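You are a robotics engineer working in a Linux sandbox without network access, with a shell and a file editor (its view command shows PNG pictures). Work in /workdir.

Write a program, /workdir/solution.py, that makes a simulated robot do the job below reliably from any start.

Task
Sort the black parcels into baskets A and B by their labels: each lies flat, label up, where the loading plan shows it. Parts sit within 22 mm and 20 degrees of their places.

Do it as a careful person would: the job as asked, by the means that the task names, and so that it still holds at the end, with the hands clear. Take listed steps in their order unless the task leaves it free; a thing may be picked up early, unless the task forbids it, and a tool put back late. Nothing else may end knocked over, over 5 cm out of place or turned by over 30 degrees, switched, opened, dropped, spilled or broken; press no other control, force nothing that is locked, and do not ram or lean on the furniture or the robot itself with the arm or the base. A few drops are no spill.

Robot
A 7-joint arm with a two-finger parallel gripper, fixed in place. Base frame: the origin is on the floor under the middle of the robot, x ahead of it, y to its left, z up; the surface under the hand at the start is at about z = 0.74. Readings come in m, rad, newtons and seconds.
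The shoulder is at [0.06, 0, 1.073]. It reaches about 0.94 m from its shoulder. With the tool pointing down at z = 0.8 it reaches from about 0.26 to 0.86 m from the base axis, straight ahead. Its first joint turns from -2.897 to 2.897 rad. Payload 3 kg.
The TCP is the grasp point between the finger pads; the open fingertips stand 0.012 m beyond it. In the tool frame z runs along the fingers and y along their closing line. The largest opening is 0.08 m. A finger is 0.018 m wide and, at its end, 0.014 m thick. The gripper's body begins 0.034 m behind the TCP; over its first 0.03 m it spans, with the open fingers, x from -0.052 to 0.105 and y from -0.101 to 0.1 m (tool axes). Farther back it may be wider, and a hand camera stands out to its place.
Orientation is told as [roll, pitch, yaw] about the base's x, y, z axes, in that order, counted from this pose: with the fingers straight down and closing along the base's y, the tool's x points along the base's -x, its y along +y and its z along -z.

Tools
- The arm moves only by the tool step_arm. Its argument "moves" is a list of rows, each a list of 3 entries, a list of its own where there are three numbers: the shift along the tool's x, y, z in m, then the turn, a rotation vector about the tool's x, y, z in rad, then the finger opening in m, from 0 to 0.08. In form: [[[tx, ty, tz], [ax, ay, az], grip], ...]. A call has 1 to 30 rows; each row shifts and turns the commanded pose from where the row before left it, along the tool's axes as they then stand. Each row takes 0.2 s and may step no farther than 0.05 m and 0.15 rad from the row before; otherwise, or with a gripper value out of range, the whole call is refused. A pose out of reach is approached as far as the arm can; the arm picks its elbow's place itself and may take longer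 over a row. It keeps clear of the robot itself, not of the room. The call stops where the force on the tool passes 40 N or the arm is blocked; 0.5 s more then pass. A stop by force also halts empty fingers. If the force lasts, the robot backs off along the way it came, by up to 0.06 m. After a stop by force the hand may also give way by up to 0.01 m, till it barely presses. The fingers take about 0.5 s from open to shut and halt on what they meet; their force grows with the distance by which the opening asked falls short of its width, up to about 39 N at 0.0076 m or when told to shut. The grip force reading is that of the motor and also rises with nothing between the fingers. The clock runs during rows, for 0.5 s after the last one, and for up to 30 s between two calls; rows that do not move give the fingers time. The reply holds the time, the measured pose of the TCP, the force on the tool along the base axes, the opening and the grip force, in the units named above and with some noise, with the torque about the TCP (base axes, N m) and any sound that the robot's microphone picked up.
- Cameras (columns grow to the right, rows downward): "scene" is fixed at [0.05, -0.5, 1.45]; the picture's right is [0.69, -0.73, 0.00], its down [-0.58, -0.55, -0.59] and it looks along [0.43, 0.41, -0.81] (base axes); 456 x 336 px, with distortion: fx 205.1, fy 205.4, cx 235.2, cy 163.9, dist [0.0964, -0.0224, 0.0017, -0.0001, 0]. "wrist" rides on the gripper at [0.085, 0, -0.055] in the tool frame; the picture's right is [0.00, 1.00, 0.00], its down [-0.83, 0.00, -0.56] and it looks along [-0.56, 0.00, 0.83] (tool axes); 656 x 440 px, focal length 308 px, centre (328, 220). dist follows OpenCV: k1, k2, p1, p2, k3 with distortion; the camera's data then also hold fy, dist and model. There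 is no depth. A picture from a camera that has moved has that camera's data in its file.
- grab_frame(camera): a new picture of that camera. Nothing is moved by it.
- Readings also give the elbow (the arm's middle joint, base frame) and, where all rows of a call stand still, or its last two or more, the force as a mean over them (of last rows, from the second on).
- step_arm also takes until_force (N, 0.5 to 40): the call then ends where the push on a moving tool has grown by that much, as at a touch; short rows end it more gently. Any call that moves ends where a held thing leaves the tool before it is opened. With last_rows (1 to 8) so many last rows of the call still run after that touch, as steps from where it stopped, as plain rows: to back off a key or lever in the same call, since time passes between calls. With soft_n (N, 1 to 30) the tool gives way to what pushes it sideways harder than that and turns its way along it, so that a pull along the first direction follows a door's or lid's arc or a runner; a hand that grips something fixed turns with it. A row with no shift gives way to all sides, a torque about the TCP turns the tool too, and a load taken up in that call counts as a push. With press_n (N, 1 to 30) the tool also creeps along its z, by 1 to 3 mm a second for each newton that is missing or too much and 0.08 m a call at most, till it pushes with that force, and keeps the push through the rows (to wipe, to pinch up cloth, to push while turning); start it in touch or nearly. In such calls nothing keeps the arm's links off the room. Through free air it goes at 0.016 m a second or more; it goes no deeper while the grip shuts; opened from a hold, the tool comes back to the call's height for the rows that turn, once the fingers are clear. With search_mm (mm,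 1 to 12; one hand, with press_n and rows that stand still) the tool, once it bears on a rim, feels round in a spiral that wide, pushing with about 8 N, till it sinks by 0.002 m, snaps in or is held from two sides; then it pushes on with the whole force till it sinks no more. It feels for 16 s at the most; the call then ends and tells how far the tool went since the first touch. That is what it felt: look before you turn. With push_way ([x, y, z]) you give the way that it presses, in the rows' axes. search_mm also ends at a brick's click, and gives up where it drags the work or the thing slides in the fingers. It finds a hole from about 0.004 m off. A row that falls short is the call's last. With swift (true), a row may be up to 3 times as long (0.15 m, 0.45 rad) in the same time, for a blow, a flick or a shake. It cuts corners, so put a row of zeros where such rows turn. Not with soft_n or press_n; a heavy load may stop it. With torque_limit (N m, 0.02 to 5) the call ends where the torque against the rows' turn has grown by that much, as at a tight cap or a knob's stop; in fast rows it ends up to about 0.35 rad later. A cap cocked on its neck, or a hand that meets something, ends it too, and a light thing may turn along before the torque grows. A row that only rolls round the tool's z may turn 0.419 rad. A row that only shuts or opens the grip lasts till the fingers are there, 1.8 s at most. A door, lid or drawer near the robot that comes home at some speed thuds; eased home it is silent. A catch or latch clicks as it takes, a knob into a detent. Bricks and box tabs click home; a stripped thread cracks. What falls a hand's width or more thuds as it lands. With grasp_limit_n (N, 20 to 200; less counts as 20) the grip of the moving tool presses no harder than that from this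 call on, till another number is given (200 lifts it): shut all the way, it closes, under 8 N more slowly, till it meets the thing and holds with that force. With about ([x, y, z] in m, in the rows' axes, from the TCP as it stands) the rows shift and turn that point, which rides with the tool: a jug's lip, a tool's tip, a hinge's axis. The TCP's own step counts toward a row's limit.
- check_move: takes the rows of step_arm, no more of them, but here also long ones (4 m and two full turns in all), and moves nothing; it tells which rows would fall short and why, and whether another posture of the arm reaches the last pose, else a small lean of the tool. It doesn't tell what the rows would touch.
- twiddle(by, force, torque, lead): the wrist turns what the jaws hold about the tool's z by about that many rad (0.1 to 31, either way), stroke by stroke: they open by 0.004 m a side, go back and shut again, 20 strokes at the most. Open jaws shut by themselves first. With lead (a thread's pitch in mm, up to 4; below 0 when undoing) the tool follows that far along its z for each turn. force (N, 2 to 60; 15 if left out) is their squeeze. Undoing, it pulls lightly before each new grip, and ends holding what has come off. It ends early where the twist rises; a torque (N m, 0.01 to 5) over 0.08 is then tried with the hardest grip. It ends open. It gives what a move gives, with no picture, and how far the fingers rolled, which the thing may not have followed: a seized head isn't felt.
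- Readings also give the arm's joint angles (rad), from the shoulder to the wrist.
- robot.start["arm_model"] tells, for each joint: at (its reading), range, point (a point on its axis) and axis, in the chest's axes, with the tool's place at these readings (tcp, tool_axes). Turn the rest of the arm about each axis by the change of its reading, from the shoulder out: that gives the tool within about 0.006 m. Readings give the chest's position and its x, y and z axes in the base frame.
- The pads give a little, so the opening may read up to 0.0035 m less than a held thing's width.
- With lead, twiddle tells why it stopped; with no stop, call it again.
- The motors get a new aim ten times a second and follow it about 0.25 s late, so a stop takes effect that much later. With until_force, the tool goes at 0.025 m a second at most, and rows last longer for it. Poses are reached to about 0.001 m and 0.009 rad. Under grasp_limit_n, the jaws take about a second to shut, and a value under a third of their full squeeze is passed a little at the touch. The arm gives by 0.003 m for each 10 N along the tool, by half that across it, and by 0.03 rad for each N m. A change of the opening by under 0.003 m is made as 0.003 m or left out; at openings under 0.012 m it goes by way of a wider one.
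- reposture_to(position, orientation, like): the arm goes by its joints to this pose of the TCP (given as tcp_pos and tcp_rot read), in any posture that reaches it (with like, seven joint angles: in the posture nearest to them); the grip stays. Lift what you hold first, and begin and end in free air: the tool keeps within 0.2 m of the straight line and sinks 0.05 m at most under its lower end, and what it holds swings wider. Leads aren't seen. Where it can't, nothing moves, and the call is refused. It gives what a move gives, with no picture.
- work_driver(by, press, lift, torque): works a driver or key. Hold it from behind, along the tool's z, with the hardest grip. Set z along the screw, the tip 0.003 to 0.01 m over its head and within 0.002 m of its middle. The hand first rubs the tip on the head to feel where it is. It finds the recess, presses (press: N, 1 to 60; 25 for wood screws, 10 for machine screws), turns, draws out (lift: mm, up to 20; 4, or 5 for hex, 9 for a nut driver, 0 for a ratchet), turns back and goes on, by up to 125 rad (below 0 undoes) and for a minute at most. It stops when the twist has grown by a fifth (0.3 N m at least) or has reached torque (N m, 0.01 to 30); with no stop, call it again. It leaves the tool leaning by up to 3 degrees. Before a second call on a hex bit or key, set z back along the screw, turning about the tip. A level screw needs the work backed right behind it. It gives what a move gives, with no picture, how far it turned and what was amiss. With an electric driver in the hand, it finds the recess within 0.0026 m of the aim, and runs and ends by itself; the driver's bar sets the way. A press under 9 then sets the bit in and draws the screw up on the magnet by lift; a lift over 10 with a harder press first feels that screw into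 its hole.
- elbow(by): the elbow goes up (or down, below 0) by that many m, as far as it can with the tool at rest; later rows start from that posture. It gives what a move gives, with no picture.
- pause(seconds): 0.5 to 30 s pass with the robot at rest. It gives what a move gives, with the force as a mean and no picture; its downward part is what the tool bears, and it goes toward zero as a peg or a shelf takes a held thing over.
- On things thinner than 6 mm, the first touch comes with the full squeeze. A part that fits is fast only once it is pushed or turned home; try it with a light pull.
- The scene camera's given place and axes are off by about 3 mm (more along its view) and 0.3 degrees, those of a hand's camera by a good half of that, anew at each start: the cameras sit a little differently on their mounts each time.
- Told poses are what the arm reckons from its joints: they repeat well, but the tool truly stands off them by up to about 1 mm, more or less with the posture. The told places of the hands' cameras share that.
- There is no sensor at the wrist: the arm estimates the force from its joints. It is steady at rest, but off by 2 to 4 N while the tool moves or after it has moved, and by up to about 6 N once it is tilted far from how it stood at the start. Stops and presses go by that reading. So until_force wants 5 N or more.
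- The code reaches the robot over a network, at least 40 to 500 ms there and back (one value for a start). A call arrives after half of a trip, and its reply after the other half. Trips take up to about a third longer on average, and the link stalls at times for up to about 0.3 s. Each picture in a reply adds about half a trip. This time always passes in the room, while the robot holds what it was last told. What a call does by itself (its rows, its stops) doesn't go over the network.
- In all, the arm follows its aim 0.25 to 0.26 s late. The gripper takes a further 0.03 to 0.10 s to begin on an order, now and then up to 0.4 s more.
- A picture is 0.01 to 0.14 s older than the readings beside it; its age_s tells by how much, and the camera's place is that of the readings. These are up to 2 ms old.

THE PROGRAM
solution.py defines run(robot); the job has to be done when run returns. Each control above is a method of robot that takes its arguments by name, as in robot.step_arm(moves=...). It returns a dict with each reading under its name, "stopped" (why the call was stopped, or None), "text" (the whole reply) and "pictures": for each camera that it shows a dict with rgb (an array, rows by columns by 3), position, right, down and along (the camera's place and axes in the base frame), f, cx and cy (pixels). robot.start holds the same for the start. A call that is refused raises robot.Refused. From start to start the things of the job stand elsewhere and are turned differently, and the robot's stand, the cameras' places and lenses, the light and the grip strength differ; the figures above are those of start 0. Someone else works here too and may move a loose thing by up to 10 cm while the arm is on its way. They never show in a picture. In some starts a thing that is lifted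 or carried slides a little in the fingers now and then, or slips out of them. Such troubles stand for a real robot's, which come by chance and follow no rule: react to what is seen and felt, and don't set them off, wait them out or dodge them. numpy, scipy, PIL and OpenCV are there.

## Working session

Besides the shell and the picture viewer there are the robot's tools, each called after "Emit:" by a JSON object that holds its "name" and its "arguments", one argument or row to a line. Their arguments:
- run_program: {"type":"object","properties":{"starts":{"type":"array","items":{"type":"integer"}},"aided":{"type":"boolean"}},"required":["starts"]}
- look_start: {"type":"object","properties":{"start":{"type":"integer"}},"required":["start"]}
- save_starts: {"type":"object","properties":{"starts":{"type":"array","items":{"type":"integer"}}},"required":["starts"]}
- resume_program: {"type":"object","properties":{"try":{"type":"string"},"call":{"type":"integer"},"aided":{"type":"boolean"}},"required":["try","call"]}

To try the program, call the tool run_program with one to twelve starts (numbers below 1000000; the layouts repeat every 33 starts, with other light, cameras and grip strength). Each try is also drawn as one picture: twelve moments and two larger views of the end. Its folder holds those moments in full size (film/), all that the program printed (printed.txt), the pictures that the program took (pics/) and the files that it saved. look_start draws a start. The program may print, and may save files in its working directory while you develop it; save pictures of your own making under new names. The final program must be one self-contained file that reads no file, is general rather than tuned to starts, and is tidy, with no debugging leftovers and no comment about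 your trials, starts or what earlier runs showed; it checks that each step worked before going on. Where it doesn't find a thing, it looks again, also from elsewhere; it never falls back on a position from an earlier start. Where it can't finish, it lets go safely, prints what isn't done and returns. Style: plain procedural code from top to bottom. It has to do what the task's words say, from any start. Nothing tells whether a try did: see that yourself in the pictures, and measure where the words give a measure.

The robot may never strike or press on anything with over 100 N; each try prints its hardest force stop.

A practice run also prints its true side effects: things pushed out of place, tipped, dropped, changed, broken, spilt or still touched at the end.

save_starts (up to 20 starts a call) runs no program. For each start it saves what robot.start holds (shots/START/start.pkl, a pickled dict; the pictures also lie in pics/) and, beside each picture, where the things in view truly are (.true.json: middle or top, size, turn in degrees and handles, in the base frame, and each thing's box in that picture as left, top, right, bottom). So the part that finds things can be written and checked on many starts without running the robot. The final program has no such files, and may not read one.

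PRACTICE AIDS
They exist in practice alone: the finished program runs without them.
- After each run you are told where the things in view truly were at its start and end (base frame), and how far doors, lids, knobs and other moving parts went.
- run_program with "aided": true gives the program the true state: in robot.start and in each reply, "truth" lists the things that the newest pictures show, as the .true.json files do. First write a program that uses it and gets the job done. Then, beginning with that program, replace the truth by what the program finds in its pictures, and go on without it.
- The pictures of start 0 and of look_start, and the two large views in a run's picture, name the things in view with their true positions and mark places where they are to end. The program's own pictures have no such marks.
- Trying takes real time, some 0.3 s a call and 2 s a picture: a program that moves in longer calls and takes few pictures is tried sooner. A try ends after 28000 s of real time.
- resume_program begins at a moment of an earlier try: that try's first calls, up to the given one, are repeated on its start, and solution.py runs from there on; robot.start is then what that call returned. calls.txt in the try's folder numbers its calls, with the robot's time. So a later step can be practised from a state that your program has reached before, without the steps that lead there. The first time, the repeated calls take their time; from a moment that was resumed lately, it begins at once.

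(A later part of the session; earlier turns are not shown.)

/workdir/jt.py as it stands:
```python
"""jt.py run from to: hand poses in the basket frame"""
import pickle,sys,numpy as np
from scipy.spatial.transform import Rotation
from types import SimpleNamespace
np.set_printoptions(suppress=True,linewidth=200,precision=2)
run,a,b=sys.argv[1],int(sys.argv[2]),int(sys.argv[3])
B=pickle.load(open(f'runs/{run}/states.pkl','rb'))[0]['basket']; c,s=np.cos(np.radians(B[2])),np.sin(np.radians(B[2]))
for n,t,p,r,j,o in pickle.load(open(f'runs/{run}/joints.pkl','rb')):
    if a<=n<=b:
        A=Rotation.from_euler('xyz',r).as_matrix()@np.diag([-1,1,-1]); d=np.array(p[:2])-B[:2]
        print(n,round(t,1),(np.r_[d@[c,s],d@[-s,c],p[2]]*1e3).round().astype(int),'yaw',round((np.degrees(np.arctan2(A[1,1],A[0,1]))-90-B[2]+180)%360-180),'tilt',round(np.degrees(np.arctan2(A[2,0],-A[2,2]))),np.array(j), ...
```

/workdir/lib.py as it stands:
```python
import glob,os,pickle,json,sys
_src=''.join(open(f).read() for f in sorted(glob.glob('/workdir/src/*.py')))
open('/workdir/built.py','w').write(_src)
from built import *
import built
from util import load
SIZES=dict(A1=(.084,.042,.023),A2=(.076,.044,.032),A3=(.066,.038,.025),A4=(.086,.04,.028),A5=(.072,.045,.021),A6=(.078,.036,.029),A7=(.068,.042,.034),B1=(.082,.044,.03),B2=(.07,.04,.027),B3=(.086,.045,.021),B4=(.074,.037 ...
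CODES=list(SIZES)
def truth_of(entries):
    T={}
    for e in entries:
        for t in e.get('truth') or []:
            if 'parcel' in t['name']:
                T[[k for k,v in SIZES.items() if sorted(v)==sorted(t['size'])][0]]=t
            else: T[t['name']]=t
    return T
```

View /workdir/runs/028_start114/film.png

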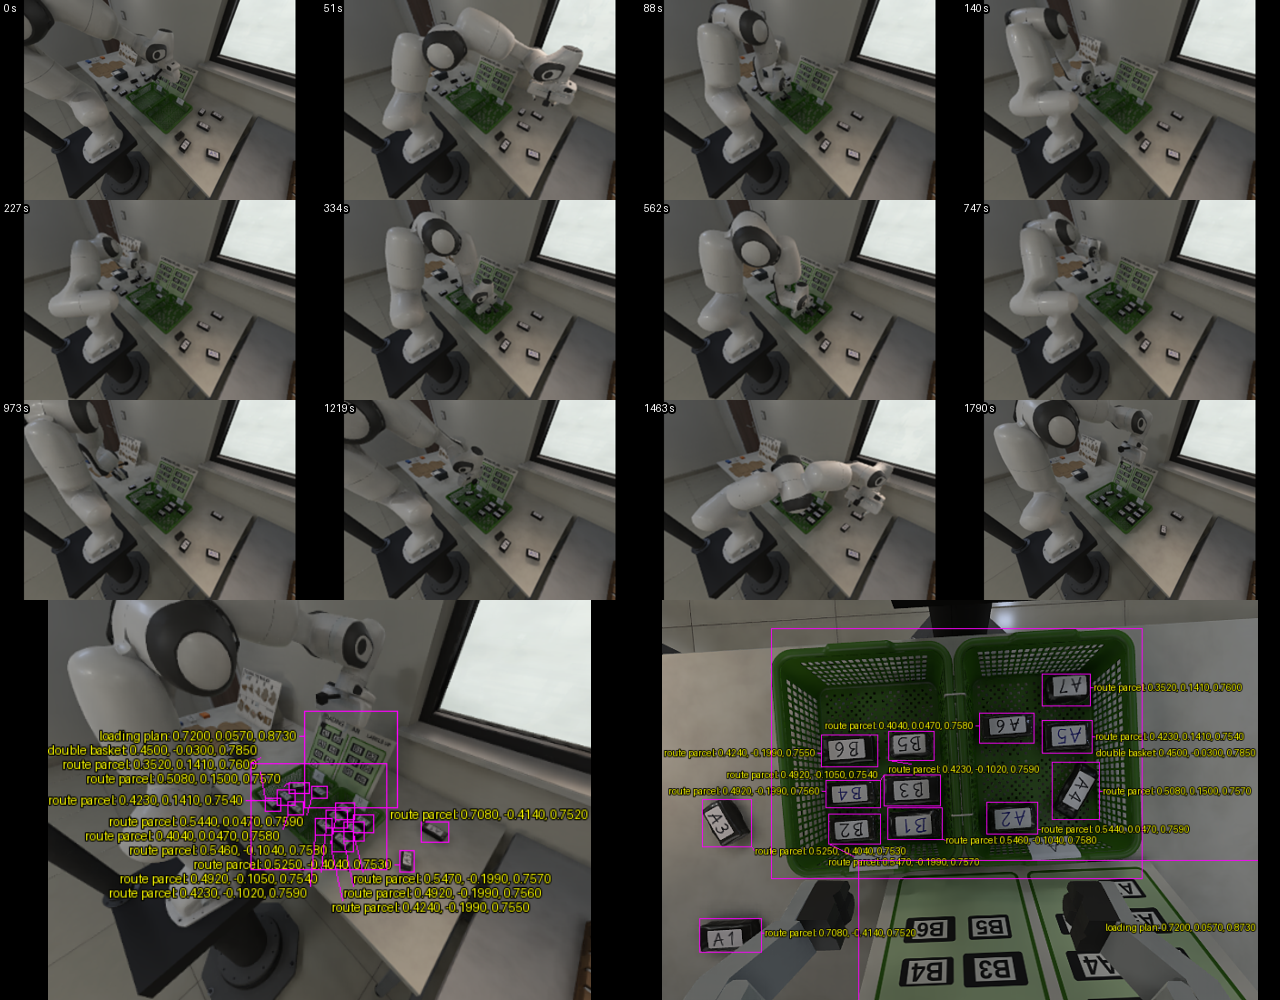

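View /workdir/runs/028_start115/film.png

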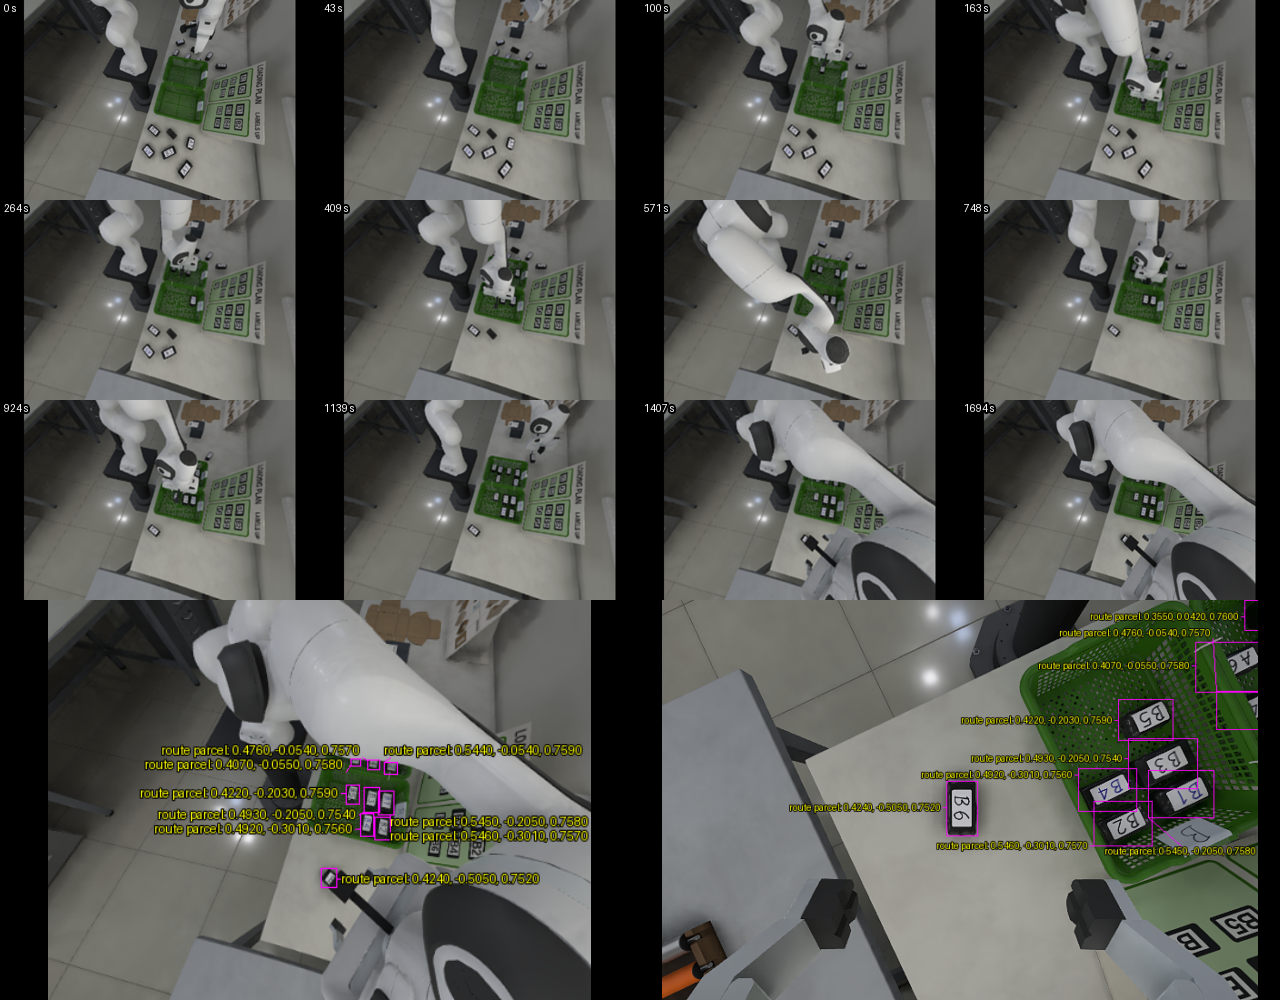

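```bash
cd /workdir && cat src/10_head.py src/40_arm.py
```

```text
"""Sorts the black parcels into baskets A and B as the loading plan shows them.

The robot finds the baskets, reads the plan and surveys the table with its hand
camera. It then loads one parcel after the other, end rows first. The hand is too
wide to reach the ends of a basket, so a parcel for an end row is set down in the
middle and pushed home. A parcel that cannot be gripped is dragged clear, and one
whose label is not up is turned over in quarter turns.

Lengths are in metres and angles in degrees.
"""
from contextlib import suppress
from functools import partial
from itertools import islice, product, takewhile
from types import SimpleNamespace as Record

import cv2
import numpy as np
from scipy.optimize import least_squares
from scipy.spatial import KDTree
from scipy.spatial.distance import cdist
from scipy.spatial.transform import Rotation

TABLE = 0.74
UP = np.array([0.0, 0.0, 1.0])

# The two baskets stand side by side. In their frame u runs across both of them to
# the right, v away from the robot and the origin lies on the table between them.
BASKET_PITCH = 0.245
BASKET_FLOOR = TABLE + 0.003
BASKET_TOP = TABLE + 0.089
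RIM_EDGE = TABLE + 0.078
RIM_HALF = np.array([0.119, 0.153])
MOUTH_HALF = np.array([0.109, 0.136])
FLOOR_HALF = np.array([0.097, 0.126])
BASKET_CORNER = 0.03
HAND_PLAY = np.array([0.047, 0.027])
END_ROW = 0.05
FRONT_EDGE = -0.19

FREE_HEIGHT = TABLE + 0.34
ARM_LENGTH = 0.713
WRIST_HUB = np.array([0.0, 0.0, -0.207])
WRIST_OFFSET = 0.088
WRIST_RADIUS = 0.067
CAMERA_ON_TOOL = np.array([0.085, 0.0, -0.055])
SIGHT_LINE = np.array([-0.42, 0.0, 0.908])
TOOL_DOWN = np.diag([-1.0, 1.0, -1.0])
FINGER_TIP = 0.012
FINGER_THICK = 0.0145
FINGER_TAPER = 0.12
FINGER_HALF = 0.009
FINGER_PARTS = [(-0.007, FINGER_TIP, 0.016), (-0.02, -0.007, 0.019), (-0.034, -0.02, 0.027)]
RELEASE_PLAY = 0.006
STAND_OFF = 0.045
WIDEST = 0.08
EMPTY_GRIP = 0.012
GRIP_FORCE = 22

NEIGHBOURHOOD = 0.24
STEPS_PER_PARCEL = 8
USUAL_HEIGHT = 0.027
FACE_AREA = 0.003
PARCEL_SPREAD = 0.5
FEEDER_TOP = TABLE + 0.08
LABEL_OVERHANG = 0.042
ALL_CODES = [letter + digit for letter in "AB" for digit in "123456789"]


class Mishap(Exception):
    """A step did not go as planned."""


class Replan(Exception):
    """A closer look has shown that a step has to be planned anew."""


# ---------------------------------------------------------------- moving the arm
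# A pose is [x, y, z, yaw, tilt]. At tilt 0 the fingers point down and close across
# direction(yaw), with the camera behind them. A positive tilt raises the camera.

def tool_axes(pose):
    sine, cosine = np.sin(np.radians(pose[4])), np.cos(np.radians(pose[4]))
    return turned(pose[3]) @ np.array([[cosine, 0, sine], [0, 1, 0], [-sine, 0, cosine]]) @ TOOL_DOWN


def make_pose(point, yaw, tilt=0.0):
    """A pose whose yaw is counted the way round that the last joint can follow."""
    middle = heading(point) + 45
    return np.array([*point, middle + wrap(yaw - middle), tilt])


def shifted(pose, shift):
    return pose + np.r_[shift, 0, 0]


def raised(pose, z):
    return shifted(pose, (z - pose[2]) * UP)


def backed_off(pose, distance):
    return shifted(pose, -distance * tool_axes(pose)[:, 2])


def between(start, goal, step, turn):
    """Evenly spaced poses after start, up to and including goal."""
    count = max(np.linalg.norm(goal[:3] - start[:3]) / step, np.linalg.norm(goal[3:] - start[3:]) / turn)
    return np.linspace(start, goal, max(int(np.ceil(count)), 1) + 1)[1:]


def wrist_to_shoulder(job, pose):
    """The way to the shoulder in the tool's axes, from the wrist joint when that is as near to it as it can be."""
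    inward = (job.shoulder - pose[:3]) @ tool_axes(pose) - WRIST_HUB
    return inward - WRIST_OFFSET * direction(heading(inward))


def in_reach(job, pose, spare=0.0):
    """A quick test of the arm's length and of the last joint's range."""
    inward, rough = wrist_to_shoulder(job, pose), pose[3] - heading(pose)
    roll = rough + wrap(heading(inward) - rough)
    return 0.27 + spare < np.linalg.norm(inward) < ARM_LENGTH - spare and abs(roll - 45) < 172 - 700 * spare


def note_reading(job, reading):
    job.reading = reading
    job.axes = Rotation.from_euler("xyz", reading["tcp_rot"]).as_matrix() @ TOOL_DOWN
    yaw = heading(job.axes[:, 1]) - 90
    tilt = np.degrees(np.arctan2(job.axes[2, 0], -job.axes[2, 2]))
    job.pose = make_pose(reading["tcp_pos"], yaw, tilt)


def rows_through(job, poses, largest_turn=0.14):
    rows, point, axes = [], job.pose[:3], job.axes
    for pose in poses:
        turn = Rotation.from_matrix(axes.T @ tool_axes(pose)).as_rotvec()
        parts = int(np.linalg.norm(turn) / largest_turn) + 1
        for _ in range(parts):
            rows.append([(axes.T @ (pose[:3] - point) / parts).tolist(), (turn / parts).tolist(), job.opening])
            axes = axes @ Rotation.from_rotvec(turn / parts).as_matrix()
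        point = pose[:3]
    return rows


def arm_can_follow(job, path):
    """Asks the robot whether it would get through these poses from where it stands."""
    poses = [pose for start, goal in zip([job.pose, *path], path) for pose in between(start, goal, 1.0, 50)]
    try:
        reply = job.robot.check_move(moves=rows_through(job, poses, 1.0))
    except job.robot.Refused:
        return False
    return "row " not in str(reply.get("would fall short", ""))


def distance_to(job, pose):
    return np.linalg.norm(job.pose[:3] - pose[:3])


def move(job, path, step=0.04, **limits):
    """Goes through the poses in straight lines, resting at each. Tells whether nothing stopped it."""
    poses = []
    for start, goal in zip([job.pose, *path], path):
        poses += [*between(start, goal, step, 7), goal]
    rows = rows_through(job, poses)
    for first in range(0, len(rows), 30):
        note_reading(job, job.robot.step_arm(moves=rows[first:first + 30], **limits))
        if job.reading["stopped"]:
            return False
    return True


def follow(job, path, step=0.04, slack=0.005, **limits):
    """Moves along a path and checks that the hand has arrived."""
    if not move(job, path, step, **limits) or distance_to(job, path[-1]) > slack:
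        raise Mishap(f"a move ended early ({job.reading['stopped'] or 'short of its goal'})")


def feel_towards(job, pose):
    """Goes slowly towards the pose until something is touched. Tells how far was left to go."""
    if move(job, [shifted(pose, 0.012 * unit(job.pose[:3] - pose[:3]))], step=0.005, until_force=6):
        move(job, [pose], step=0.003, until_force=6)
    return distance_to(job, pose)


def unwind(job):
    """Takes a twist out of the arm's shoulder, high above everything, before it runs into a joint's limit."""
    if abs(job.reading["joint angles"][2]) < 1.2:
        return
    move(job, [raised(job.pose, max(job.pose[2], FREE_HEIGHT))])
    bearing, roll = np.radians([heading(job.pose), heading(job.pose) - job.pose[3]]).tolist()
    like = [bearing, 0.0, 0.0, job.reading["joint angles"][3], 0.0, 1.0, roll]
    print('unwind',np.round(job.reading["joint angles"],2),end=' ')  # DEV
    if job.pose[2] > FREE_HEIGHT - 0.05:
        with suppress(job.robot.Refused):
            note_reading(job, job.robot.reposture_to(position=job.reading["tcp_pos"],
                                                     orientation=job.reading["tcp_rot"], like=like))
    print(np.round(job.reading["joint angles"],2))  # DEV


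def set_fingers(job, opening):
    job.opening = float(np.clip(opening, 0, WIDEST))
    still = [[0, 0, 0], [0, 0, 0], job.opening]
    note_reading(job, job.robot.step_arm(moves=[still], grasp_limit_n=GRIP_FORCE))
```

```bash
cd /workdir && cat src/65_room.py src/68_look.py; tail -70 runs/028_start115/log.txt | head -30; cat dev/log.py
```

```text
# ---------------------------------------------------------------- keeping clear
# Obstacles are clouds of points. The hand is a set of boxes along the tool's axes.

def parcel_points(parcel):
    return parcel.centre + box_surface(parcel.size / 2, 0.007) @ parcel.axes.T


def obstacles(job, ignored=None):
    clouds = job.clutter + [parcel_points(parcel) for parcel in job.parcels if parcel is not ignored]
    for side in (-1, 1):
        for share in np.linspace(0, 1, 11):
            half = FLOOR_HALF + share * (MOUTH_HALF - FLOOR_HALF)
            clouds.append(basket_ring(job, side, half, BASKET_FLOOR + share * (BASKET_TOP - BASKET_FLOOR), 0.008))
        clouds += [basket_ring(job, side, RIM_HALF + 0.001, z, 0.008) for z in (RIM_EDGE - 0.003, BASKET_TOP)]
    if len(job.board):
        left, right = np.linspace(*job.board[:2], 20), np.linspace(*job.board[2:], 20)
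        behind = 0.04 * direction(heading(job.board[1] - job.board[0]))
        clouds.append(np.linspace(left, right, 28).reshape(-1, 3))
        for edge in (left, right, left + behind, right + behind):
            clouds.append(np.linspace(edge, at_height(edge, TABLE), 16).reshape(-1, 3))
    return np.vstack(clouds)


def hand_boxes(opening):
    """Lower and upper corners of the fingers, the hand's body, the camera and the flange."""
    boxes = [[[-0.026, -0.101, -0.05], [0.026, 0.101, -0.034]], [[-0.033, -0.101, -0.11], [0.033, 0.101, -0.05]],
             [[-0.052, -0.03, -0.11], [0.0, 0.03, -0.041]], [[0.0, -0.022, -0.11], [0.097, 0.022, -0.047]],
             [[0.09, -0.022, -0.11], [0.11, 0.022, -0.062]], [[-0.055, -0.055, -0.3], [0.055, 0.055, -0.11]]]
    for side, (low, high, thick) in product((-1, 1), FINGER_PARTS):
        inner, outer = sorted([side * opening / 2, side * (opening / 2 + thick)])
        boxes.append([[-FINGER_HALF, inner, low], [FINGER_HALF, outer, high]])
    return np.array(boxes)


def gap_to(points, origin, axes, boxes):
    """How far the points stay outside the boxes, up to 0.03."""
    local = (points - origin) @ axes
    local = local[((local > boxes.min((0, 1)) - 0.03) & (local < boxes.max((0, 1)) + 0.03)).all(1)]
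    outside = np.abs(local[:, None] - boxes.mean(1)) - (boxes[:, 1] - boxes[:, 0]) / 2
    return outside.max(2).min(initial=0.03)


def parcel_clearance(points, parcel):
    return gap_to(points, parcel.centre, parcel.axes, np.array([[-parcel.size / 2, parcel.size / 2]]))


def wrist_balls(inward):
    """Balls that hold the wrist, in the tool's axes. The more the tool is in line with the arm, the wider it swings."""
    stretch = np.linalg.norm(inward)
    bend = np.degrees(np.arccos(-inward[2] / stretch) - np.arccos(stretch / ARM_LENGTH))
    rolls = np.radians(heading(inward) + 22 + np.interp(bend, [-20, 5, 60], [180, 84, 57]) * np.linspace(-1, 1, 13))
    return WRIST_HUB + 0.105 * np.column_stack([np.cos(rolls), np.sin(rolls), 0 * rolls])


def clearance(job, points, pose, opening):
    """How far the hand and the wrist stay from the obstacles and the table, or -1 beyond the arm's length."""
    inward = wrist_to_shoulder(job, pose)
    if np.linalg.norm(inward) > ARM_LENGTH:
        return -1.0
    axes, boxes = tool_axes(pose), hand_boxes(opening)
    balls = pose[:3] + wrist_balls(inward) @ axes.T
    high = points[points[:, 2] > balls[:, 2].min() - WRIST_RADIUS - 0.03]
    wrist = cdist(high, balls).min(initial=balls[:, 2].min() - TABLE) - WRIST_RADIUS
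    lowest = pose[2] + (boxes * axes[2]).min(1).sum(1).min()
    return min(gap_to(points, pose[:3], axes, boxes), wrist, 4 * (lowest - TABLE))


def nearby(points, centre, radius):
    return points[level_distance(points, centre) < radius]


def carried(parcel, start, goal):
    """The parcel as it lies after riding with the hand from one pose to another."""
    turn = tool_axes(goal) @ tool_axes(start).T
    return changed(parcel, centre=goal[:3] + turn @ (parcel.centre - start[:3]), axes=turn @ parcel.axes)


def route(job, goal):
    """The lowest clear way to the pose, or None: up, across, down to where the room gets tight, and on."""
    points, start = obstacles(job), job.pose

    def room(pose, swing=0.0):
        hand = clearance(job, points, pose, job.reading["opening"])
        if job.held is None:
            return hand
        load = carried(job.held.parcel, job.held.pose, pose)
        height = load.centre[2] - half_height(load) - TABLE if swing else 1.0
        return min(hand, parcel_clearance(points, load) - swing, height - swing)

    def clear(poses, margin, swing=0.0, step=0.01):
        return all(room(pose, swing) >= margin for first, last in zip(poses, poses[1:])
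                   for pose in (first, *between(first, last, step, 10)))

    exits = [[], [backed_off(start, STAND_OFF)]]
    detours = [[], [make_pose(from_basket(job, [0, -0.05, 0]), (start[3] + goal[3]) / 2)]]
    heights = TABLE + np.array([0, 0.07, 0.10, 0.13, 0.16, 0.21, 0.27, 0.33, 0.39])
    for way_out, detour, z in product(exits, detours, heights):
        across = [raised(pose, max(pose[2], z)) for pose in ([start, *way_out][-1], *detour, goal)]
        if (clear(across, 0.011, 0.01, 0.02) and clear([start, *way_out, across[0]], min(room(start), 0.006) - 0.004)
                and clear([across[-1], goal], max(min(room(goal), 0.006) - 0.003, 0))
                and arm_can_follow(job, [*way_out, *across, goal])):
            roomy = takewhile(lambda pose: room(pose) > 0.008, between(across[-1], goal, 0.005, 10))
            return [*way_out, *across, [across[-1], *roomy][-1], goal]
    return None


def follow_route(job, path):
    """A long way may end a little off, so the way down starts from a new reading. Its tight end is felt along."""
    *across, brink, goal = path
    follow(job, across, slack=0.015)
    if distance_to(job, across[-1]) > .003: print('   drift', round(distance_to(job, across[-1])*1e3,1))  # DEV
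    if distance_to(job, brink) > 0.002:
        follow(job, [brink])
    if distance_to(job, goal) > 0.002: print('   tight', round(distance_to(job, goal)*1e3,1))  # DEV
    if distance_to(job, goal) > 0.002:
        follow(job, [goal], 0.005, until_force=10)


def travel(job, goal):
    path = route(job, goal)
    if path is None:
        raise Mishap("the hand has no clear way")
    follow_route(job, path)


# ---------------------------------------------------------------- looking about

def take_view(job):
    view = corrected(make_view(job.robot.grab_frame(camera="wrist")["pictures"]["wrist"]), job.camera_fix)
    gap = job.reading["opening"] / 2
    finger = np.vstack([box_corners([-0.012, gap - 0.002, -0.012], [0.012, gap + 0.018, 0.014]),
                        box_corners([-0.016, gap - 0.002, -0.035], [0.016, gap + 0.034, -0.028])])
    for side in (-1, 1):
        view.blocked |= silhouette(view, job.pose[:3] + finger * [1, side, 1] @ job.axes.T)
    return view


def screened(job, pose, target):
    """How much of the top of a parcel on the table the baskets would hide from the hand's camera."""
    if in_basket(job, target) or target[2] > RIM_EDGE - 0.01:
        return 0.0
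    top = target + grid([-0.016, 0, 0.016], [-0.016, 0, 0.016], [0.01]) @ turned(job.basket[2]).T
    return behind_rim(job, pose[:3] + tool_axes(pose) @ CAMERA_ON_TOOL, top).mean()


def view_from(job, target, yaw, tilt, distance):
    """Takes a picture of the target from about this hand attitude and distance, as the arm and the room allow."""
    points, choices = obstacles(job), []
    for turn, lean, farther in product((0, 25, -25, 50, -50, 90, -90, 135, -135, 180), range(0, 60, 7), (0, 0.05)):
        axes = tool_axes(make_pose(target, yaw + turn, tilt - lean))
        pose = make_pose(target - axes @ (CAMERA_ON_TOOL + (distance + farther) * SIGHT_LINE), yaw + turn, tilt - lean)
        choices.append((abs(turn) + 1.2 * lean + 400 * farther + 500 * screened(job, pose, target), pose))
    for _, pose in sorted(choices, key=lambda choice: choice[0]):
        roomy = pose[4] > -35 and clearance(job, points, pose, WIDEST) > 0.02 and in_reach(job, pose, 0.025)
        path = route(job, pose) if roomy else None
        if path is not None:
            follow_route(job, path)
            return take_view(job)
    raise Mishap("there is no place to look from")


def move_baskets(job, basket):
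    """Takes a new place of the baskets over, with what lies in them."""
    for parcel in job.parcels:
        if in_basket(job, parcel.centre):
            parcel.centre = turned(basket[2]) @ to_basket(job, parcel.centre) + at_height(basket, 0)
            parcel.axes = turned(basket[2] - job.basket[2]) @ parcel.axes
    job.basket = basket


def look_down_on_baskets(job, target):
    """Looks for the baskets near the target, then to both sides. Gives a view that shows them whole."""
    for swing in (0, 35, -35, 70, -70, 105, -105):
        aim = turned(swing) @ at_height(target, RIM_EDGE)
        for _ in range(3):
            aim = at_height(np.clip(np.linalg.norm(aim[:2]), 0.42, 0.62) * direction(heading(aim)), RIM_EDGE)
            view = view_from(job, aim, heading(aim), 32, 0.38)
            basket, whole = outline_baskets(view)
            if basket is None:
                break
            basket, _, share = fit_rim([view], basket, (15, 6, 3))
            if whole and share > 0.35:
                move_baskets(job, basket)
                return view
            aim = at_height(basket, RIM_EDGE)
    raise Mishap("the baskets were not found")


def find_baskets(job):
    """Finds the baskets and which is which, and by their rim how the camera sits on its mount."""
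    scene = make_view(job.robot.grab_frame(camera="scene")["pictures"]["scene"])
    cells = grid(np.arange(-1, 1, 0.01), np.arange(-1, 1, 0.01), [RIM_EDGE])
    green = cells[sample(basket_green(scene), project(scene, cells)) > 0]
    target = np.median(green, 0) if len(green) > 100 else job.pose[:3]
    job.basket, job.camera_fix = np.r_[target[:2], heading(target) - 90], np.zeros(6)
    views = [look_down_on_baskets(job, target)]
    for u, turn, tilt, distance in ((0.1, -80, 15, 0.24), (0, 0, 30, 0.33), (-0.1, 80, 15, 0.24)):
        views.append(view_from(job, from_basket(job, [u, 0, RIM_EDGE]), job.basket[2] + 90 + turn, tilt, distance))
    job.basket, job.camera_fix, share = fit_rim(views, job.basket, (8, 4, 3), calibrate=True)
    if share < 0.6:
        raise Mishap("the baskets could not be measured")
    right, both, left = (corrected(view, job.camera_fix) for view in views[1:])
    tags = (left, -1), (both, -1), (both, 1), (right, 1)
    a_on_left = sum(tag_score(job, view, side) * -side for view, side in tags)
    job.sides = dict(zip("AB", (-1, 1) if a_on_left > -0.3 else (1, -1)))
    print('basket', job.basket.round(4), (job.camera_fix*1e3).round(1), round(share,2), 'tags', round(a_on_left,2))  # DEV


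def read_plan(job):
    ahead = job.basket[2] + 90
    target = from_basket(job, [0, 0.29, TABLE + 0.12])
    for shift in (0, 0, 0.15, -0.15, 0.3, -0.3):
        aim = target + shift * direction(job.basket[2])
        views = [view_from(job, aim, ahead + turn, -18, 0.39) for turn in (14, -14)]
        board = locate_board(views)
        if board is not None:
            target = board[0]
            for plan in filter(None, (read_board(view, *board) for view in views)):
                job.places, job.board = plan
                for code, place in job.places.items():
                    place.u, place.v = place.spot + [job.sides[code[0]] * BASKET_PITCH / 2, 0]
                return
    raise Mishap("the plan could not be read")


def look_at(job, target, yaw, tilt, distance):
    unwind(job)
    view = view_from(job, target, yaw, tilt, distance)
    note_view(job, view)
    return view


def outline_table(job):
    """The rectangle along the baskets that holds all that stands on the table."""
    feet = [basket_ring(job, side, FLOOR_HALF, TABLE) for side in (-1, 1)]
    feet = to_basket(job, np.vstack([*feet, job.board, *(parcel.centre for parcel in job.parcels)]))
    return cv2.convexHull(np.float32(from_basket(job, box_corners(feet.min(0), feet.max(0)))[:, :2]))


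def survey_table(job):
    """Looks over the table on both sides of the baskets."""
    lookouts = ((0.4, 0.18, 15, 10), (0.38, 0.2, -15, 0), (0.4, -0.02, -25, 10), (0.4, -0.04, 25, 30))
    views = [look_at(job, from_basket(job, [side * u, v, TABLE + 0.02]), job.basket[2] + 90 - side * turn, tilt, 0.32)
             for side, (u, v, turn, tilt) in product((-1, 1), lookouts)]
    note_background(job, views)
    note_dark_parcels(job, views)
    job.table = outline_table(job)


def look_into_basket(job, point, yaw):
    """Looks into the basket that the point lies in, and checks on its rim that it still stands where it did."""
    middle = from_basket(job, [side_of(job, point) * BASKET_PITCH / 2, 0, BASKET_FLOOR])
    view = view_from(job, middle, yaw, 22, 0.3)
    basket, _, share = fit_rim([view], job.basket, (12, 5, 3))
    if share > 0.6:
        move_baskets(job, basket)
    else:
        view = look_down_on_baskets(job, job.basket)
    note_view(job, view)
    return view


def inspect(job, point):
    """Takes a fresh look at what lies round a point, from three sides."""
    target = at_height(point, TABLE + 0.02)
    turns = (75, 0, -75) if job.pose[3] > heading(target) else (-75, 0, 75)
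    views = [look_into_basket(job, point, job.pose[3])] if in_basket(job, point) else []
    note_dark_parcels(job, views + [look_at(job, target, heading(target) + turn, 12, 0.28) for turn in turns])


def check_baskets(job):
    """Reads anew what lies in the baskets, trusting nothing that was seen earlier."""
    for side in (-1, 1):
        forget(job, [parcel for parcel in job.parcels
                     if in_basket(job, parcel.centre) and side_of(job, parcel.centre) == side])
        inspect(job, from_basket(job, [side * BASKET_PITCH / 2, 0, 0]))


def search(job):
    """Looks wherever a parcel that is not accounted for may be, until all are."""
    spots = [(0.12, 0), (-0.12, 0), (-0.38, -0.05), (-0.38, 0.2), (0.38, 0.2), (0.38, -0.05), (0.55, 0.1),
             (0, 0.2), (-0.58, 0.2), (-0.58, -0.08)]
    points = from_basket(job, at_height(np.array(spots), TABLE))
    for point in sorted(points, key=lambda point: level_distance(point, job.pose[:3])):
        if len(job.parcels) < len(job.places):
            inspect(job, point)


def clear_doubts(job):
    """Looks at the places where something went wrong."""
    while job.doubts:
        point = job.doubts.pop()
        job.doubts = [other for other in job.doubts if level_distance(other, point) > 0.08]
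        inspect(job, point)

Trying again: there is no place to look from.
Trying again: there is no place to look from.
Trying again: there is no place to look from.
Trying again: there is no place to look from.
Trying again: there is no place to look from.
Trying again: there is no place to look from.
Trying again: there is no place to look from.
Trying again: there is no place to look from.
Trying again: there is no place to look from.
Trying again: there is no place to look from.
Trying again: there is no place to look from.
Trying again: there is no place to look from.
Trying again: there is no place to look from.
Trying again: there is no place to look from.
Trying again: there is no place to look from.
Trying again: there is no place to look from.
Trying again: there is no place to look from.
Trying again: there is no place to look from.
Trying again: there is no place to look from.
Trying again: there is no place to look from.
Trying again: there is no place to look from.
Trying again: there is no place to look from.
Trying again: there is no place to look from.
Trying again: there is no place to look from.
Trying again: there is no place to look from.
Trying again: there is no place to look from.
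Trying again: there is no place to look from.
Trying again: there is no place to look from.
Trying again: there is no place to look from.
Trying again: there is no place to look from.

SIZES=dict(A1=(.084,.042,.023),A2=(.076,.044,.032),A3=(.066,.038,.025),A4=(.086,.04,.028),A5=(.072,.045,.021),A6=(.078,.036,.029),A7=(.068,.042,.034),B1=(.082,.044,.03),B2=(.07,.04,.027),B3=(.086,.045,.021),B4=(.074,.037,.026),B5=(.066,.041,.031),B6=(.08,.043,.024))
import time, pickle, traceback
np.set_printoptions(suppress=True, linewidth=200)
class Spy:
    def __init__(s,robot): s.r=robot; s.start=robot.start; s.Refused=robot.Refused; s.n=0; s.T={}; s.J=[]
    def __getattr__(s,name):
        def call(**k):
            s.n+=1; out=getattr(s.r,name)(**k)
            if out.get('stopped') and 'as much as was asked' not in out['stopped']: print(f'   #{s.n} stopped:',out['stopped'],out.get('tcp_pos'),out.get('contact_force'))
            if name=='check_move' and 'row ' in str(out.get('would fall short','')): print(f'   #{s.n} short:',str(out['would fall short'])[:110])
            if name=='step_arm':
                s.J.append((s.n,out['t'],out['tcp_pos'],out['tcp_rot'],out['joint angles'],out['opening']))
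                for key in out:
                    if 'leant' in key: print(f'   #{s.n} LEANT',key)
            for t in out.get('truth') or []:
                if 'parcel' in t['name']: s.T[[c for c,v in SIZES.items() if sorted(v)==sorted(t['size'])][0]]=t
                else: s.T[t['name']]=t
            return out
        return call
def dev_start(job):
    job.robot=Spy(job.robot); job.t0=time.process_time(); job.states=[]
def dev_dump(job):
    P=[Record(**{k:v for k,v in vars(p).items() if k!='view'},view=None) for p in job.parcels]
    job.states.append(dict(n=job.robot.n,basket=job.basket,board=job.board,clutter=job.clutter,gaps=job.gaps,parcels=P,pose=job.pose,table=getattr(job,'table',None),places={c:changed(p,sightings=[]) for c,p in job.places.items()},camera_fix=job.camera_fix))
    pickle.dump(job.states,open('states.pkl','wb')); pickle.dump(job.robot.J,open('joints.pkl','wb'))
def dev_step(job,step):
    dev_dump(job)
    head=f"== #{job.robot.n} t={job.reading['t']:.0f} cpu={time.process_time()-job.t0:.0f} n={len(job.parcels)}"
    if step is None: print(head,'check'); return
    p=step.parcel; uv=lambda q:(to_basket(job,q[:3])*1e3).round()
    print(head,step.action.__name__,p.code,uv(p.centre),'yaw',round(wrap(heading(p.axes[:,0])-job.basket[2])),'up',p.axes[2].round(2),'size',(p.size*1e3).round(),'|',[(*uv(q).astype(int).tolist(),round(wrap(q[3]-job.basket[2])),round(q[4])) for q in step.poses])
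def dev_end(job):
    dev_dump(job)
    print('END #',job.robot.n,'t',job.reading['t'],'cpu',round(time.process_time()-job.t0))
    for p in sorted(job.parcels,key=lambda p:p.code or ''):
        if p.code:
            e=misplacement(job,p); print(f'{p.code} {e[0]*1e3:.0f},{e[1]*1e3:.0f},{e[2]:.0f}',end=' | ')
    print()
import builtins
def print(*a,**k):
    with open('log.txt','a') as f: builtins.print(*a,**k,file=f)
    s=' '.join(map(str,a))
    if s.startswith(('Trying','Stopped','All parcels','Not in','END')) or 'LEANT' in s: builtins.print(s[:90])
def dev_end(job):
    dev_dump(job)
    E=[(np.hypot(*misplacement(job,p)[:2]),abs(misplacement(job,p)[2])) for p in job.parcels if p.code]
    print('END #',job.robot.n,'n',len(job.parcels),'worst',(np.max(E,0)*[1e3,1]).round(1) if E else None)
```

```bash
cd /workdir && grep -n -A14 '== #705' runs/028_start115/log.txt | cut -c1-260; sed -n 700,730p runs/028_start115/calls.txt | cut -c1-220; python3 jt.py 028_start115 700 730; ls runs/028_start115
```

```text
79:== #705 t=1172 cpu=73 n=13 carry B6 [ 334. -122.  752.] yaw 65 up [0. 0. 1.] size [81. 44. 23.] | [(338, -113, 759, 65, 35), (379, -16, 759, 65, 35)]
80-unwind [ 2.09 -1.1  -2.22  0.44 -1.01  2.34 -0.34] [-0.72  0.95 -0.31  0.6  -0.05  2.16 -0.55]
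81-Trying again: there is no place to look from.
82-Trying again: there is no place to look from.
83-Trying again: there is no place to look from.
84-Trying again: there is no place to look from.
85-Trying again: there is no place to look from.
86-Trying again: there is no place to look from.
87-Trying again: there is no place to look from.
88-Trying again: there is no place to look from.
89-Trying again: there is no place to look from.
90-Trying again: there is no place to look from.
91-Trying again: there is no place to look from.
92-Trying again: there is no place to look from.
93-Trying again: there is no place to look from.
700 1167.1 s step_arm
701 1168.2 s step_arm
702 1168.7 s check_move
703 1171.7 s step_arm
704 1171.9 s grab_frame
705 1173.7 s check_move
706 1174.1 s check_move
707 1177.9 s step_arm
708 1180.0 s step_arm
709 1180.3 s grab_frame
710 1181.9 s step_arm
711 1182.3 s check_move
712 1184.0 s step_arm
713 1186.3 s step_arm
714 1188.3 s step_arm
715 1190.0 s step_arm
716 1190.4 s check_move
717 1192.8 s step_arm
718 1194.0 s step_arm
719 1196.2 s step_arm
720 1198.1 s step_arm
721 1199.3 s step_arm
722 1200.5 s step_arm
723 1203.4 s step_arm
724 1204.8 s step_arm
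725 1208.3 s step_arm
726 1214.8 s reposture_to
727 1222.0 s step_arm
728 1222.9 s step_arm
729 1228.3 s step_arm
730 1229.3 s step_arm
700 1167.1 [-75  25 866] yaw 0 tilt 0 [ 0.92  0.07 -1.02  2.67  0.12  0.44  1.35] 0.0454
701 1168.2 [-75  25 866] yaw 0 tilt 0 [ 0.92  0.07 -1.02  2.67  0.12  0.44  1.35] 0.0794
703 1171.7 [-79   1 959] yaw 0 tilt 22 [ 0.78 -0.46 -1.07  2.66 -0.03  0.8   1.37] 0.0794
707 1177.9 [353 -83 870] yaw 65 tilt 35 [ 1.54 -0.9  -2.24  1.58 -0.81  1.67 -0.03] 0.0794
708 1180.0 [354 -83 808] yaw 65 tilt 35 [ 1.58 -0.99 -2.31  1.57 -0.85  1.58 -0.  ] 0.0794
710 1181.9 [354 -83 809] yaw 65 tilt 35 [ 1.58 -0.99 -2.31  1.57 -0.86  1.58 -0.  ] 0.0614
712 1184.0 [351 -91 796] yaw 65 tilt 35 [ 1.56 -1.   -2.31  1.6  -0.87  1.55  0.  ] 0.0614
713 1186.3 [ 343 -106  770] yaw 64 tilt 35 [ 1.53 -1.01 -2.33  1.66 -0.9   1.5   0.02] 0.0614
714 1188.3 [ 340 -115  759] yaw 65 tilt 35 [ 1.52 -1.02 -2.34  1.68 -0.92  1.48  0.03] 0.0614
715 1190.0 [ 340 -115  759] yaw 65 tilt 35 [ 1.52 -1.02 -2.34  1.68 -0.91  1.49  0.03] 0.0426
717 1192.8 [380 -17 811] yaw 64 tilt 35 [ 1.78 -1.15 -2.33  1.21 -0.86  1.72 -0.05] 0.0426
718 1194.0 [380 -17 794] yaw 65 tilt 35 [ 1.79 -1.18 -2.34  1.2  -0.88  1.7  -0.06] 0.0426
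719 1196.2 [379 -17 768] yaw 64 tilt 35 [ 1.8  -1.22 -2.36  1.17 -0.89  1.68 -0.05] 0.0426
720 1198.1 [380 -17 760] yaw 64 tilt 35 [ 1.81 -1.24 -2.37  1.16 -0.9   1.68 -0.05] 0.0426
721 1199.3 [380 -17 760] yaw 64 tilt 35 [ 1.81 -1.24 -2.37  1.16 -0.9   1.68 -0.04] 0.0426
722 1200.5 [380 -17 760] yaw 64 tilt 36 [ 1.81 -1.25 -2.37  1.15 -0.9   1.69 -0.05] 0.0586
723 1203.4 [391   7 857] yaw 64 tilt 35 [ 1.86 -1.17 -2.31  1.02 -0.86  1.85 -0.1 ] 0.0586
724 1204.8 [391   7 857] yaw 64 tilt 35 [ 1.86 -1.17 -2.31  1.02 -0.86  1.85 -0.1 ] 0.0797
725 1208.3 [ 389    4 1079] yaw 64 tilt 35 [ 2.09 -1.1  -2.22  0.44 -1.01  2.33 -0.34] 0.0797
727 1222.0 [ 389    4 1079] yaw 64 tilt 35 [-0.72  0.95 -0.31  0.6  -0.05  2.16 -0.55] 0.0797
728 1222.9 [ 389    4 1079] yaw 64 tilt 35 [-0.72  0.95 -0.31  0.6  -0.05  2.16 -0.55] 0.0797
729 1228.3 [ 389    4 1079] yaw 64 tilt 35 [-0.72  0.95 -0.31  0.6  -0.05  2.16 -0.55] 0.0797
730 1229.3 [ 389    4 1079] yaw 64 tilt 35 [-0.72  0.95 -0.31  0.6  -0.05  2.16 -0.55] 0.0797
calls.txt
film
film.png
joints.pkl
log.txt
pics
printed.txt
solution.py
states.pkl
```

```bash
cd /workdir && cat t_state.py t_rand.py t_drag.py; cat ed.py
```

```text
from lib import *
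import sys, types
sys.modules['solution']=built
np.set_printoptions(suppress=True, linewidth=200, precision=4)
class FakeRobot:
    class Refused(Exception): pass
    def check_move(s,moves): return {}
def load_state(run,n=None):
    S=pickle.load(open(f'/workdir/runs/{run}/states.pkl','rb'))
    s=S[-1] if n is None else [x for x in S if x['n']==n][0]
    job=Record(**s); job.robot=FakeRobot(); job.shoulder=np.array([.06,0,1.073]); job.opening=.08; job.held=None; job.reading=dict(opening=.08)
    job.axes=tool_axes(job.pose); job.doubts=[]; job.given_up=[]; job.tried=[]; job.letdowns=[]; job.gaps=s.get("gaps",[])
    if not isinstance(job.clutter,list): job.clutter=[job.clutter]
    return job
# dry run of the whole loading loop on random layouts, with perfect sight and no physics
from t_state import *
import time, io, contextlib, multiprocessing as mp
from collections import Counter
B=built; B.STEPS_PER_PARCEL=4
RUNS=['021_start33','022_start67','021_start35','022_start70','021_start38','021_start39','021_start40','022_start74','022_start75','021_start43','022_start77','022_start79','022_start80','022_start81','022_start82','022_start83','020_start18','020_start19']
def first(run):
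    S=pickle.load(open(f'runs/{run}/states.pkl','rb')); job=load_state(run,S[0]['n']); c=job.clutter[0]; job.clutter=[c,at_height(c[c[:,2]<.741]-LABEL_OVERHANG*direction(job.basket[2]+90),FEEDER_TOP)]; return job
BASE=[first(r) for r in RUNS]
SPOTS={c:[] for c in CODES}
for j in BASE:
    for p in j.parcels:
        uv=to_basket(j,p.centre)[:2]
        if abs(uv[0])<.6 and -.2<uv[1]<.4: SPOTS[p.code or ('A3' if uv[0]>0 else 'B4')].append(uv)
def mk(job,code,uv,yaw,state='up'):
    size=np.array(SIZES[code]); R=turned(job.basket[2]+yaw)
    R=R@dict(up=np.eye(3),down=np.diag([1,-1,-1.]),side=Rotation.from_euler('x',90,degrees=True).as_matrix(),end=Rotation.from_euler('y',90,degrees=True).as_matrix())[state]
    p=Record(code=code if state=='up' else None,true=code,centre=from_basket(job,[*uv,0.]),axes=R,size=size,view=None)
    p.centre[2]=ground_at(job,p.centre)+half_height(p); return p
def layout(seed,wild):
    rng=np.random.default_rng(seed); job=first(RUNS[seed%len(RUNS)]); job.parcels=[]
    for c in CODES: job.places[c].size=np.array(SIZES[c])
    for c in rng.permutation(CODES):
        for k in range(500):
            uv=SPOTS[c][rng.integers(len(SPOTS[c]))]+rng.uniform(-1,1,2)*(.025+k*.0003)
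            st='down' if c in('A3','B4') else 'up'
            if wild=='w' and rng.random()<.25: st=rng.choice(['down','side','end'])
            p=mk(job,str(c),uv,rng.uniform(-180,180),st)
            if np.linalg.norm(p.centre[:2])<.93 and uv[1]>-.16 and uv[0]<.51 and parcel_clearance(obstacles(job),p)>(.004 if wild else .012) and not in_basket(job,p.centre): break
        job.parcels.append(p)
    job.table=outline_table(job)
    if wild=='h':   # one or two parcels against the outside of a wall
        for p in list(rng.choice(job.parcels,2,replace=False)):
            forget(job,[p])
            for k in range(300):
                st=rng.choice(['up','down','side']); wall=rng.choice([0,0,0,0,1,2]); sd=rng.choice([-1,1])
                uv=np.array([(sd*.3,rng.uniform(-.11,.11)),(rng.uniform(-.2,.2),-.2),(rng.uniform(-.2,.2),.2)][wall]); yaw=(90 if wall==0 else 0)+rng.choice([0,180,0,180,90])+rng.normal()*8
                J=changed(job,parcels=[]); P=obstacles(J); stepv=np.array([(-sd*.001,0),(0,.001),(0,-.001)][wall])
                while parcel_clearance(P,mk(job,p.true,uv+stepv,yaw,st))>.004 and abs(uv[0])<.4: uv=uv+stepv
                q=mk(job,p.true,uv,yaw,st)
                if parcel_clearance(obstacles(job),q)>.003 and uv[1]>-.17 and not in_basket(job,q.centre): break
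            job.parcels.append(q); job.note=getattr(job,'note','')+f' {q.true} {st} {(uv*1e3).round()} {round(yaw)}'
    return job
def move(job,path,step=.04,**k):
    for a,b in zip([job.pose,*path],path):
        job.rows+=len(between(a,b,step,7))+1
        if not in_reach(job,b): job.reading['stopped']='reach'; return False
    job.pose=np.array(path[-1]); job.axes=tool_axes(job.pose); job.reading['stopped']=None; return True
def feel_towards(job,pose):
    who=sys._getframe(1).f_code.co_name
    left={'put_down':.004,'drag':.016}.get(who,0)
    move(job,[shifted(pose,left*unit(job.pose[:3]-pose[:3]))]); job.reading['stopped']='touch' if left else None; return left
def set_fingers(job,o):
    job.opening=o; f=sys._getframe(1)
    job.reading['opening']=f.f_locals['grip'].width if f.f_code.co_name=='pick_up' and o==0 else o
def note_view(job,view):
    for p in job.parcels:
        if label_up(p): p.view=view; p.code=p.true
def look_again(job,p):
    set_fingers(job,WIDEST)
    if in_basket(job,p.centre): v=B.view_from(job, from_basket(job, [np.sign(to_basket(job,p.centre)[0]) * BASKET_PITCH / 2, 0, BASKET_FLOOR]), job.pose[3], 22, 0.3)
    else: v=B.view_from(job,p.centre,job.pose[3],25,.24)
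    note_view(job,v)
def push(job,step):
    p=step.parcel; pl=job.places[p.code]; B.travel(job,raised(step.poses[0],BASKET_TOP+.005))
    p.centre=from_basket(job,[to_basket(job,p.centre)[0],np.sign(pl.v)*(push_aim(job,p)-np.random.uniform(0,.005)),p.centre[2]])
def dev_step(job,step):
    if step is None: return
    p=step.parcel; name=step.action.__name__
    if name=='carry' and step.grip.turn: name='turn'
    job.log.append(name); uv=lambda q:(to_basket(job,q[:3])*1e3).round()
    if name!='push': print(name,p.true,uv(p.centre),round(wrap(heading(p.axes[:,0])-job.basket[2])),'r',np.linalg.norm(p.centre[:2]).round(2),'|',[(*uv(q).astype(int).tolist(),round(wrap(q[3]-job.basket[2])),round(q[4])) for q in step.poses])
for n,f in dict(move=move,feel_towards=feel_towards,set_fingers=set_fingers,note_view=note_view,look_again=look_again,push=push,dev_step=dev_step,
    take_view=lambda j:object(),unwind=lambda j:None,refit_dark_parcel=lambda *a:True,check_load=lambda j:None,inspect=lambda *a,**k:None,search=lambda *a,**k:None,check_baskets=lambda *a,**k:None).items(): setattr(B,n,f)
def simulate(job):
    job.log=[]; job.rows=0; job.left=[]; out=io.StringIO(); t=time.time()
    with contextlib.redirect_stdout(out): B.load_baskets(job)
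    left=[(p.true,(to_basket(job,p.centre)[:2]*1e3).round().tolist(),round(wrap(heading(p.axes[:,0])-job.basket[2])),round(float(np.linalg.norm(p.centre[:2])),2),p.axes[2].round(1).tolist()) for p in job.parcels if not at_home(job,p)]
    c=Counter(job.log); c['mishap']=out.getvalue().count('Trying again')
    return left,{k:v for k,v in c.items() if v and k not in('push',)},round(time.time()-t),out.getvalue()
def one(a):
    cv2.setNumThreads(1); job=layout(*a); r=simulate(job); print(a[0],RUNS[a[0]%len(RUNS)][4:],*r[:3],getattr(job,'note',''),flush=True); return r
def draw(job,f='v/a.png'):
    im=np.full((700,1400,3),255,np.uint8); px=lambda P:np.int32((to_basket(job,P)[...,:2]*[1000,-1000]+[700,450]))
    J=changed(job,parcels=[])
    for q in px(obstacles(J)): cv2.circle(im,tuple(q),1,(0,140,0),-1)
    for p in job.parcels:
        cv2.polylines(im,[cv2.convexHull(px(corners_of(p)))],True,(0,0,0),2); cv2.putText(im,p.code or getattr(p,'true','?').lower(),tuple(px(p.centre)+[-12,5]),0,.55,(0,0,255),1)
    cv2.polylines(im,[px(at_height(job.table[:,0].astype(float),0))],True,(255,0,0),1)
    for r in (.8,.86): cv2.circle(im,tuple(px(np.zeros(3))),int(r*1000),(200,200,200),1)
    cv2.imwrite(f,im)
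if __name__=='__main__':
    wild=sys.argv[1].strip('n')
    if len(sys.argv)==3:
        job=layout(int(sys.argv[2]),wild); draw(job); r=simulate(job); print(r[3],*r[:3]); draw(job,'v/b.png')
    else:
        with mp.Pool(2) as p: R=p.map(one,[(s,wild) for s in range(int(sys.argv[2]),int(sys.argv[3]))],1)
        print('failed',sum(bool(r[0]) for r in R),'of',len(R))
from t_rand import *
import glob
def one(a):
    run,n=a; cv2.setNumThreads(1); job=load_state(run,n); job.robot=FakeRobot()
    line=[l for l in open(f'runs/{run}/log.txt') if l.startswith(f'== #{n} ')][0]
    import re
    uv=np.array(re.search(r'\[(.*?)\]',line).group(1).split(),float)
    p=min(job.parcels,key=lambda p:np.linalg.norm(to_basket(job,p.centre)*1e3-uv)); t=time.time()
    s=next(plan_drag(job,obstacles(job,p),p),None); q=lambda q:(*(to_basket(job,q[:3])*1e3).round().astype(int).tolist(),round(wrap(q[3]-job.basket[2])),round(q[4]))
    print(run,n,p.code,uv,round(wrap(heading(p.axes[:,0])-job.basket[2])),p.axes[2].round(1),'old',line.split('|')[1].strip(),'new',s and ([q(x) for x in s.poses],s.opening),round(time.time()-t),flush=True)
jobs=[]
for f in sorted(glob.glob('runs/02[235]*/log.txt')):
    last=None
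    for l in open(f):
        if l.startswith('==') and ' drag ' in l:
            key=l.split(' drag ')[1][:9]
            if key!=last: jobs.append((f.split('/')[1],int(l.split()[1][1:])))
            last=key
jobs=[j for j in jobs if not (j[0]=='022_start69' or (j[0] in('022_start77','022_start78') and j[1]>760))]
with mp.Pool(2) as p: p.map(one,jobs,1)
import re
def sub(f,a,b,n=1):
    f='/workdir/src/'+f if '/' not in f else f
    s=open(f).read(); assert s.count(a)>=1,(f,a); open(f,'w').write(s.replace(a,b) if n==0 else s.replace(a,b,n))
def repl(f,name,new):
    f='/workdir/src/'+f
    s=open(f).read(); m=re.search(r'^def '+name+r'\(.*?(?=^def |^# ---|^[A-Z_, ]+ = |\Z)',s,re.S|re.M); assert m,name
    open(f,'w').write(s[:m.start()]+new.strip('\n')+('\n\n\n' if m.end()<len(s) else '\n')+s[m.end():] if new.strip() else s[:m.start()]+s[m.end():])
```

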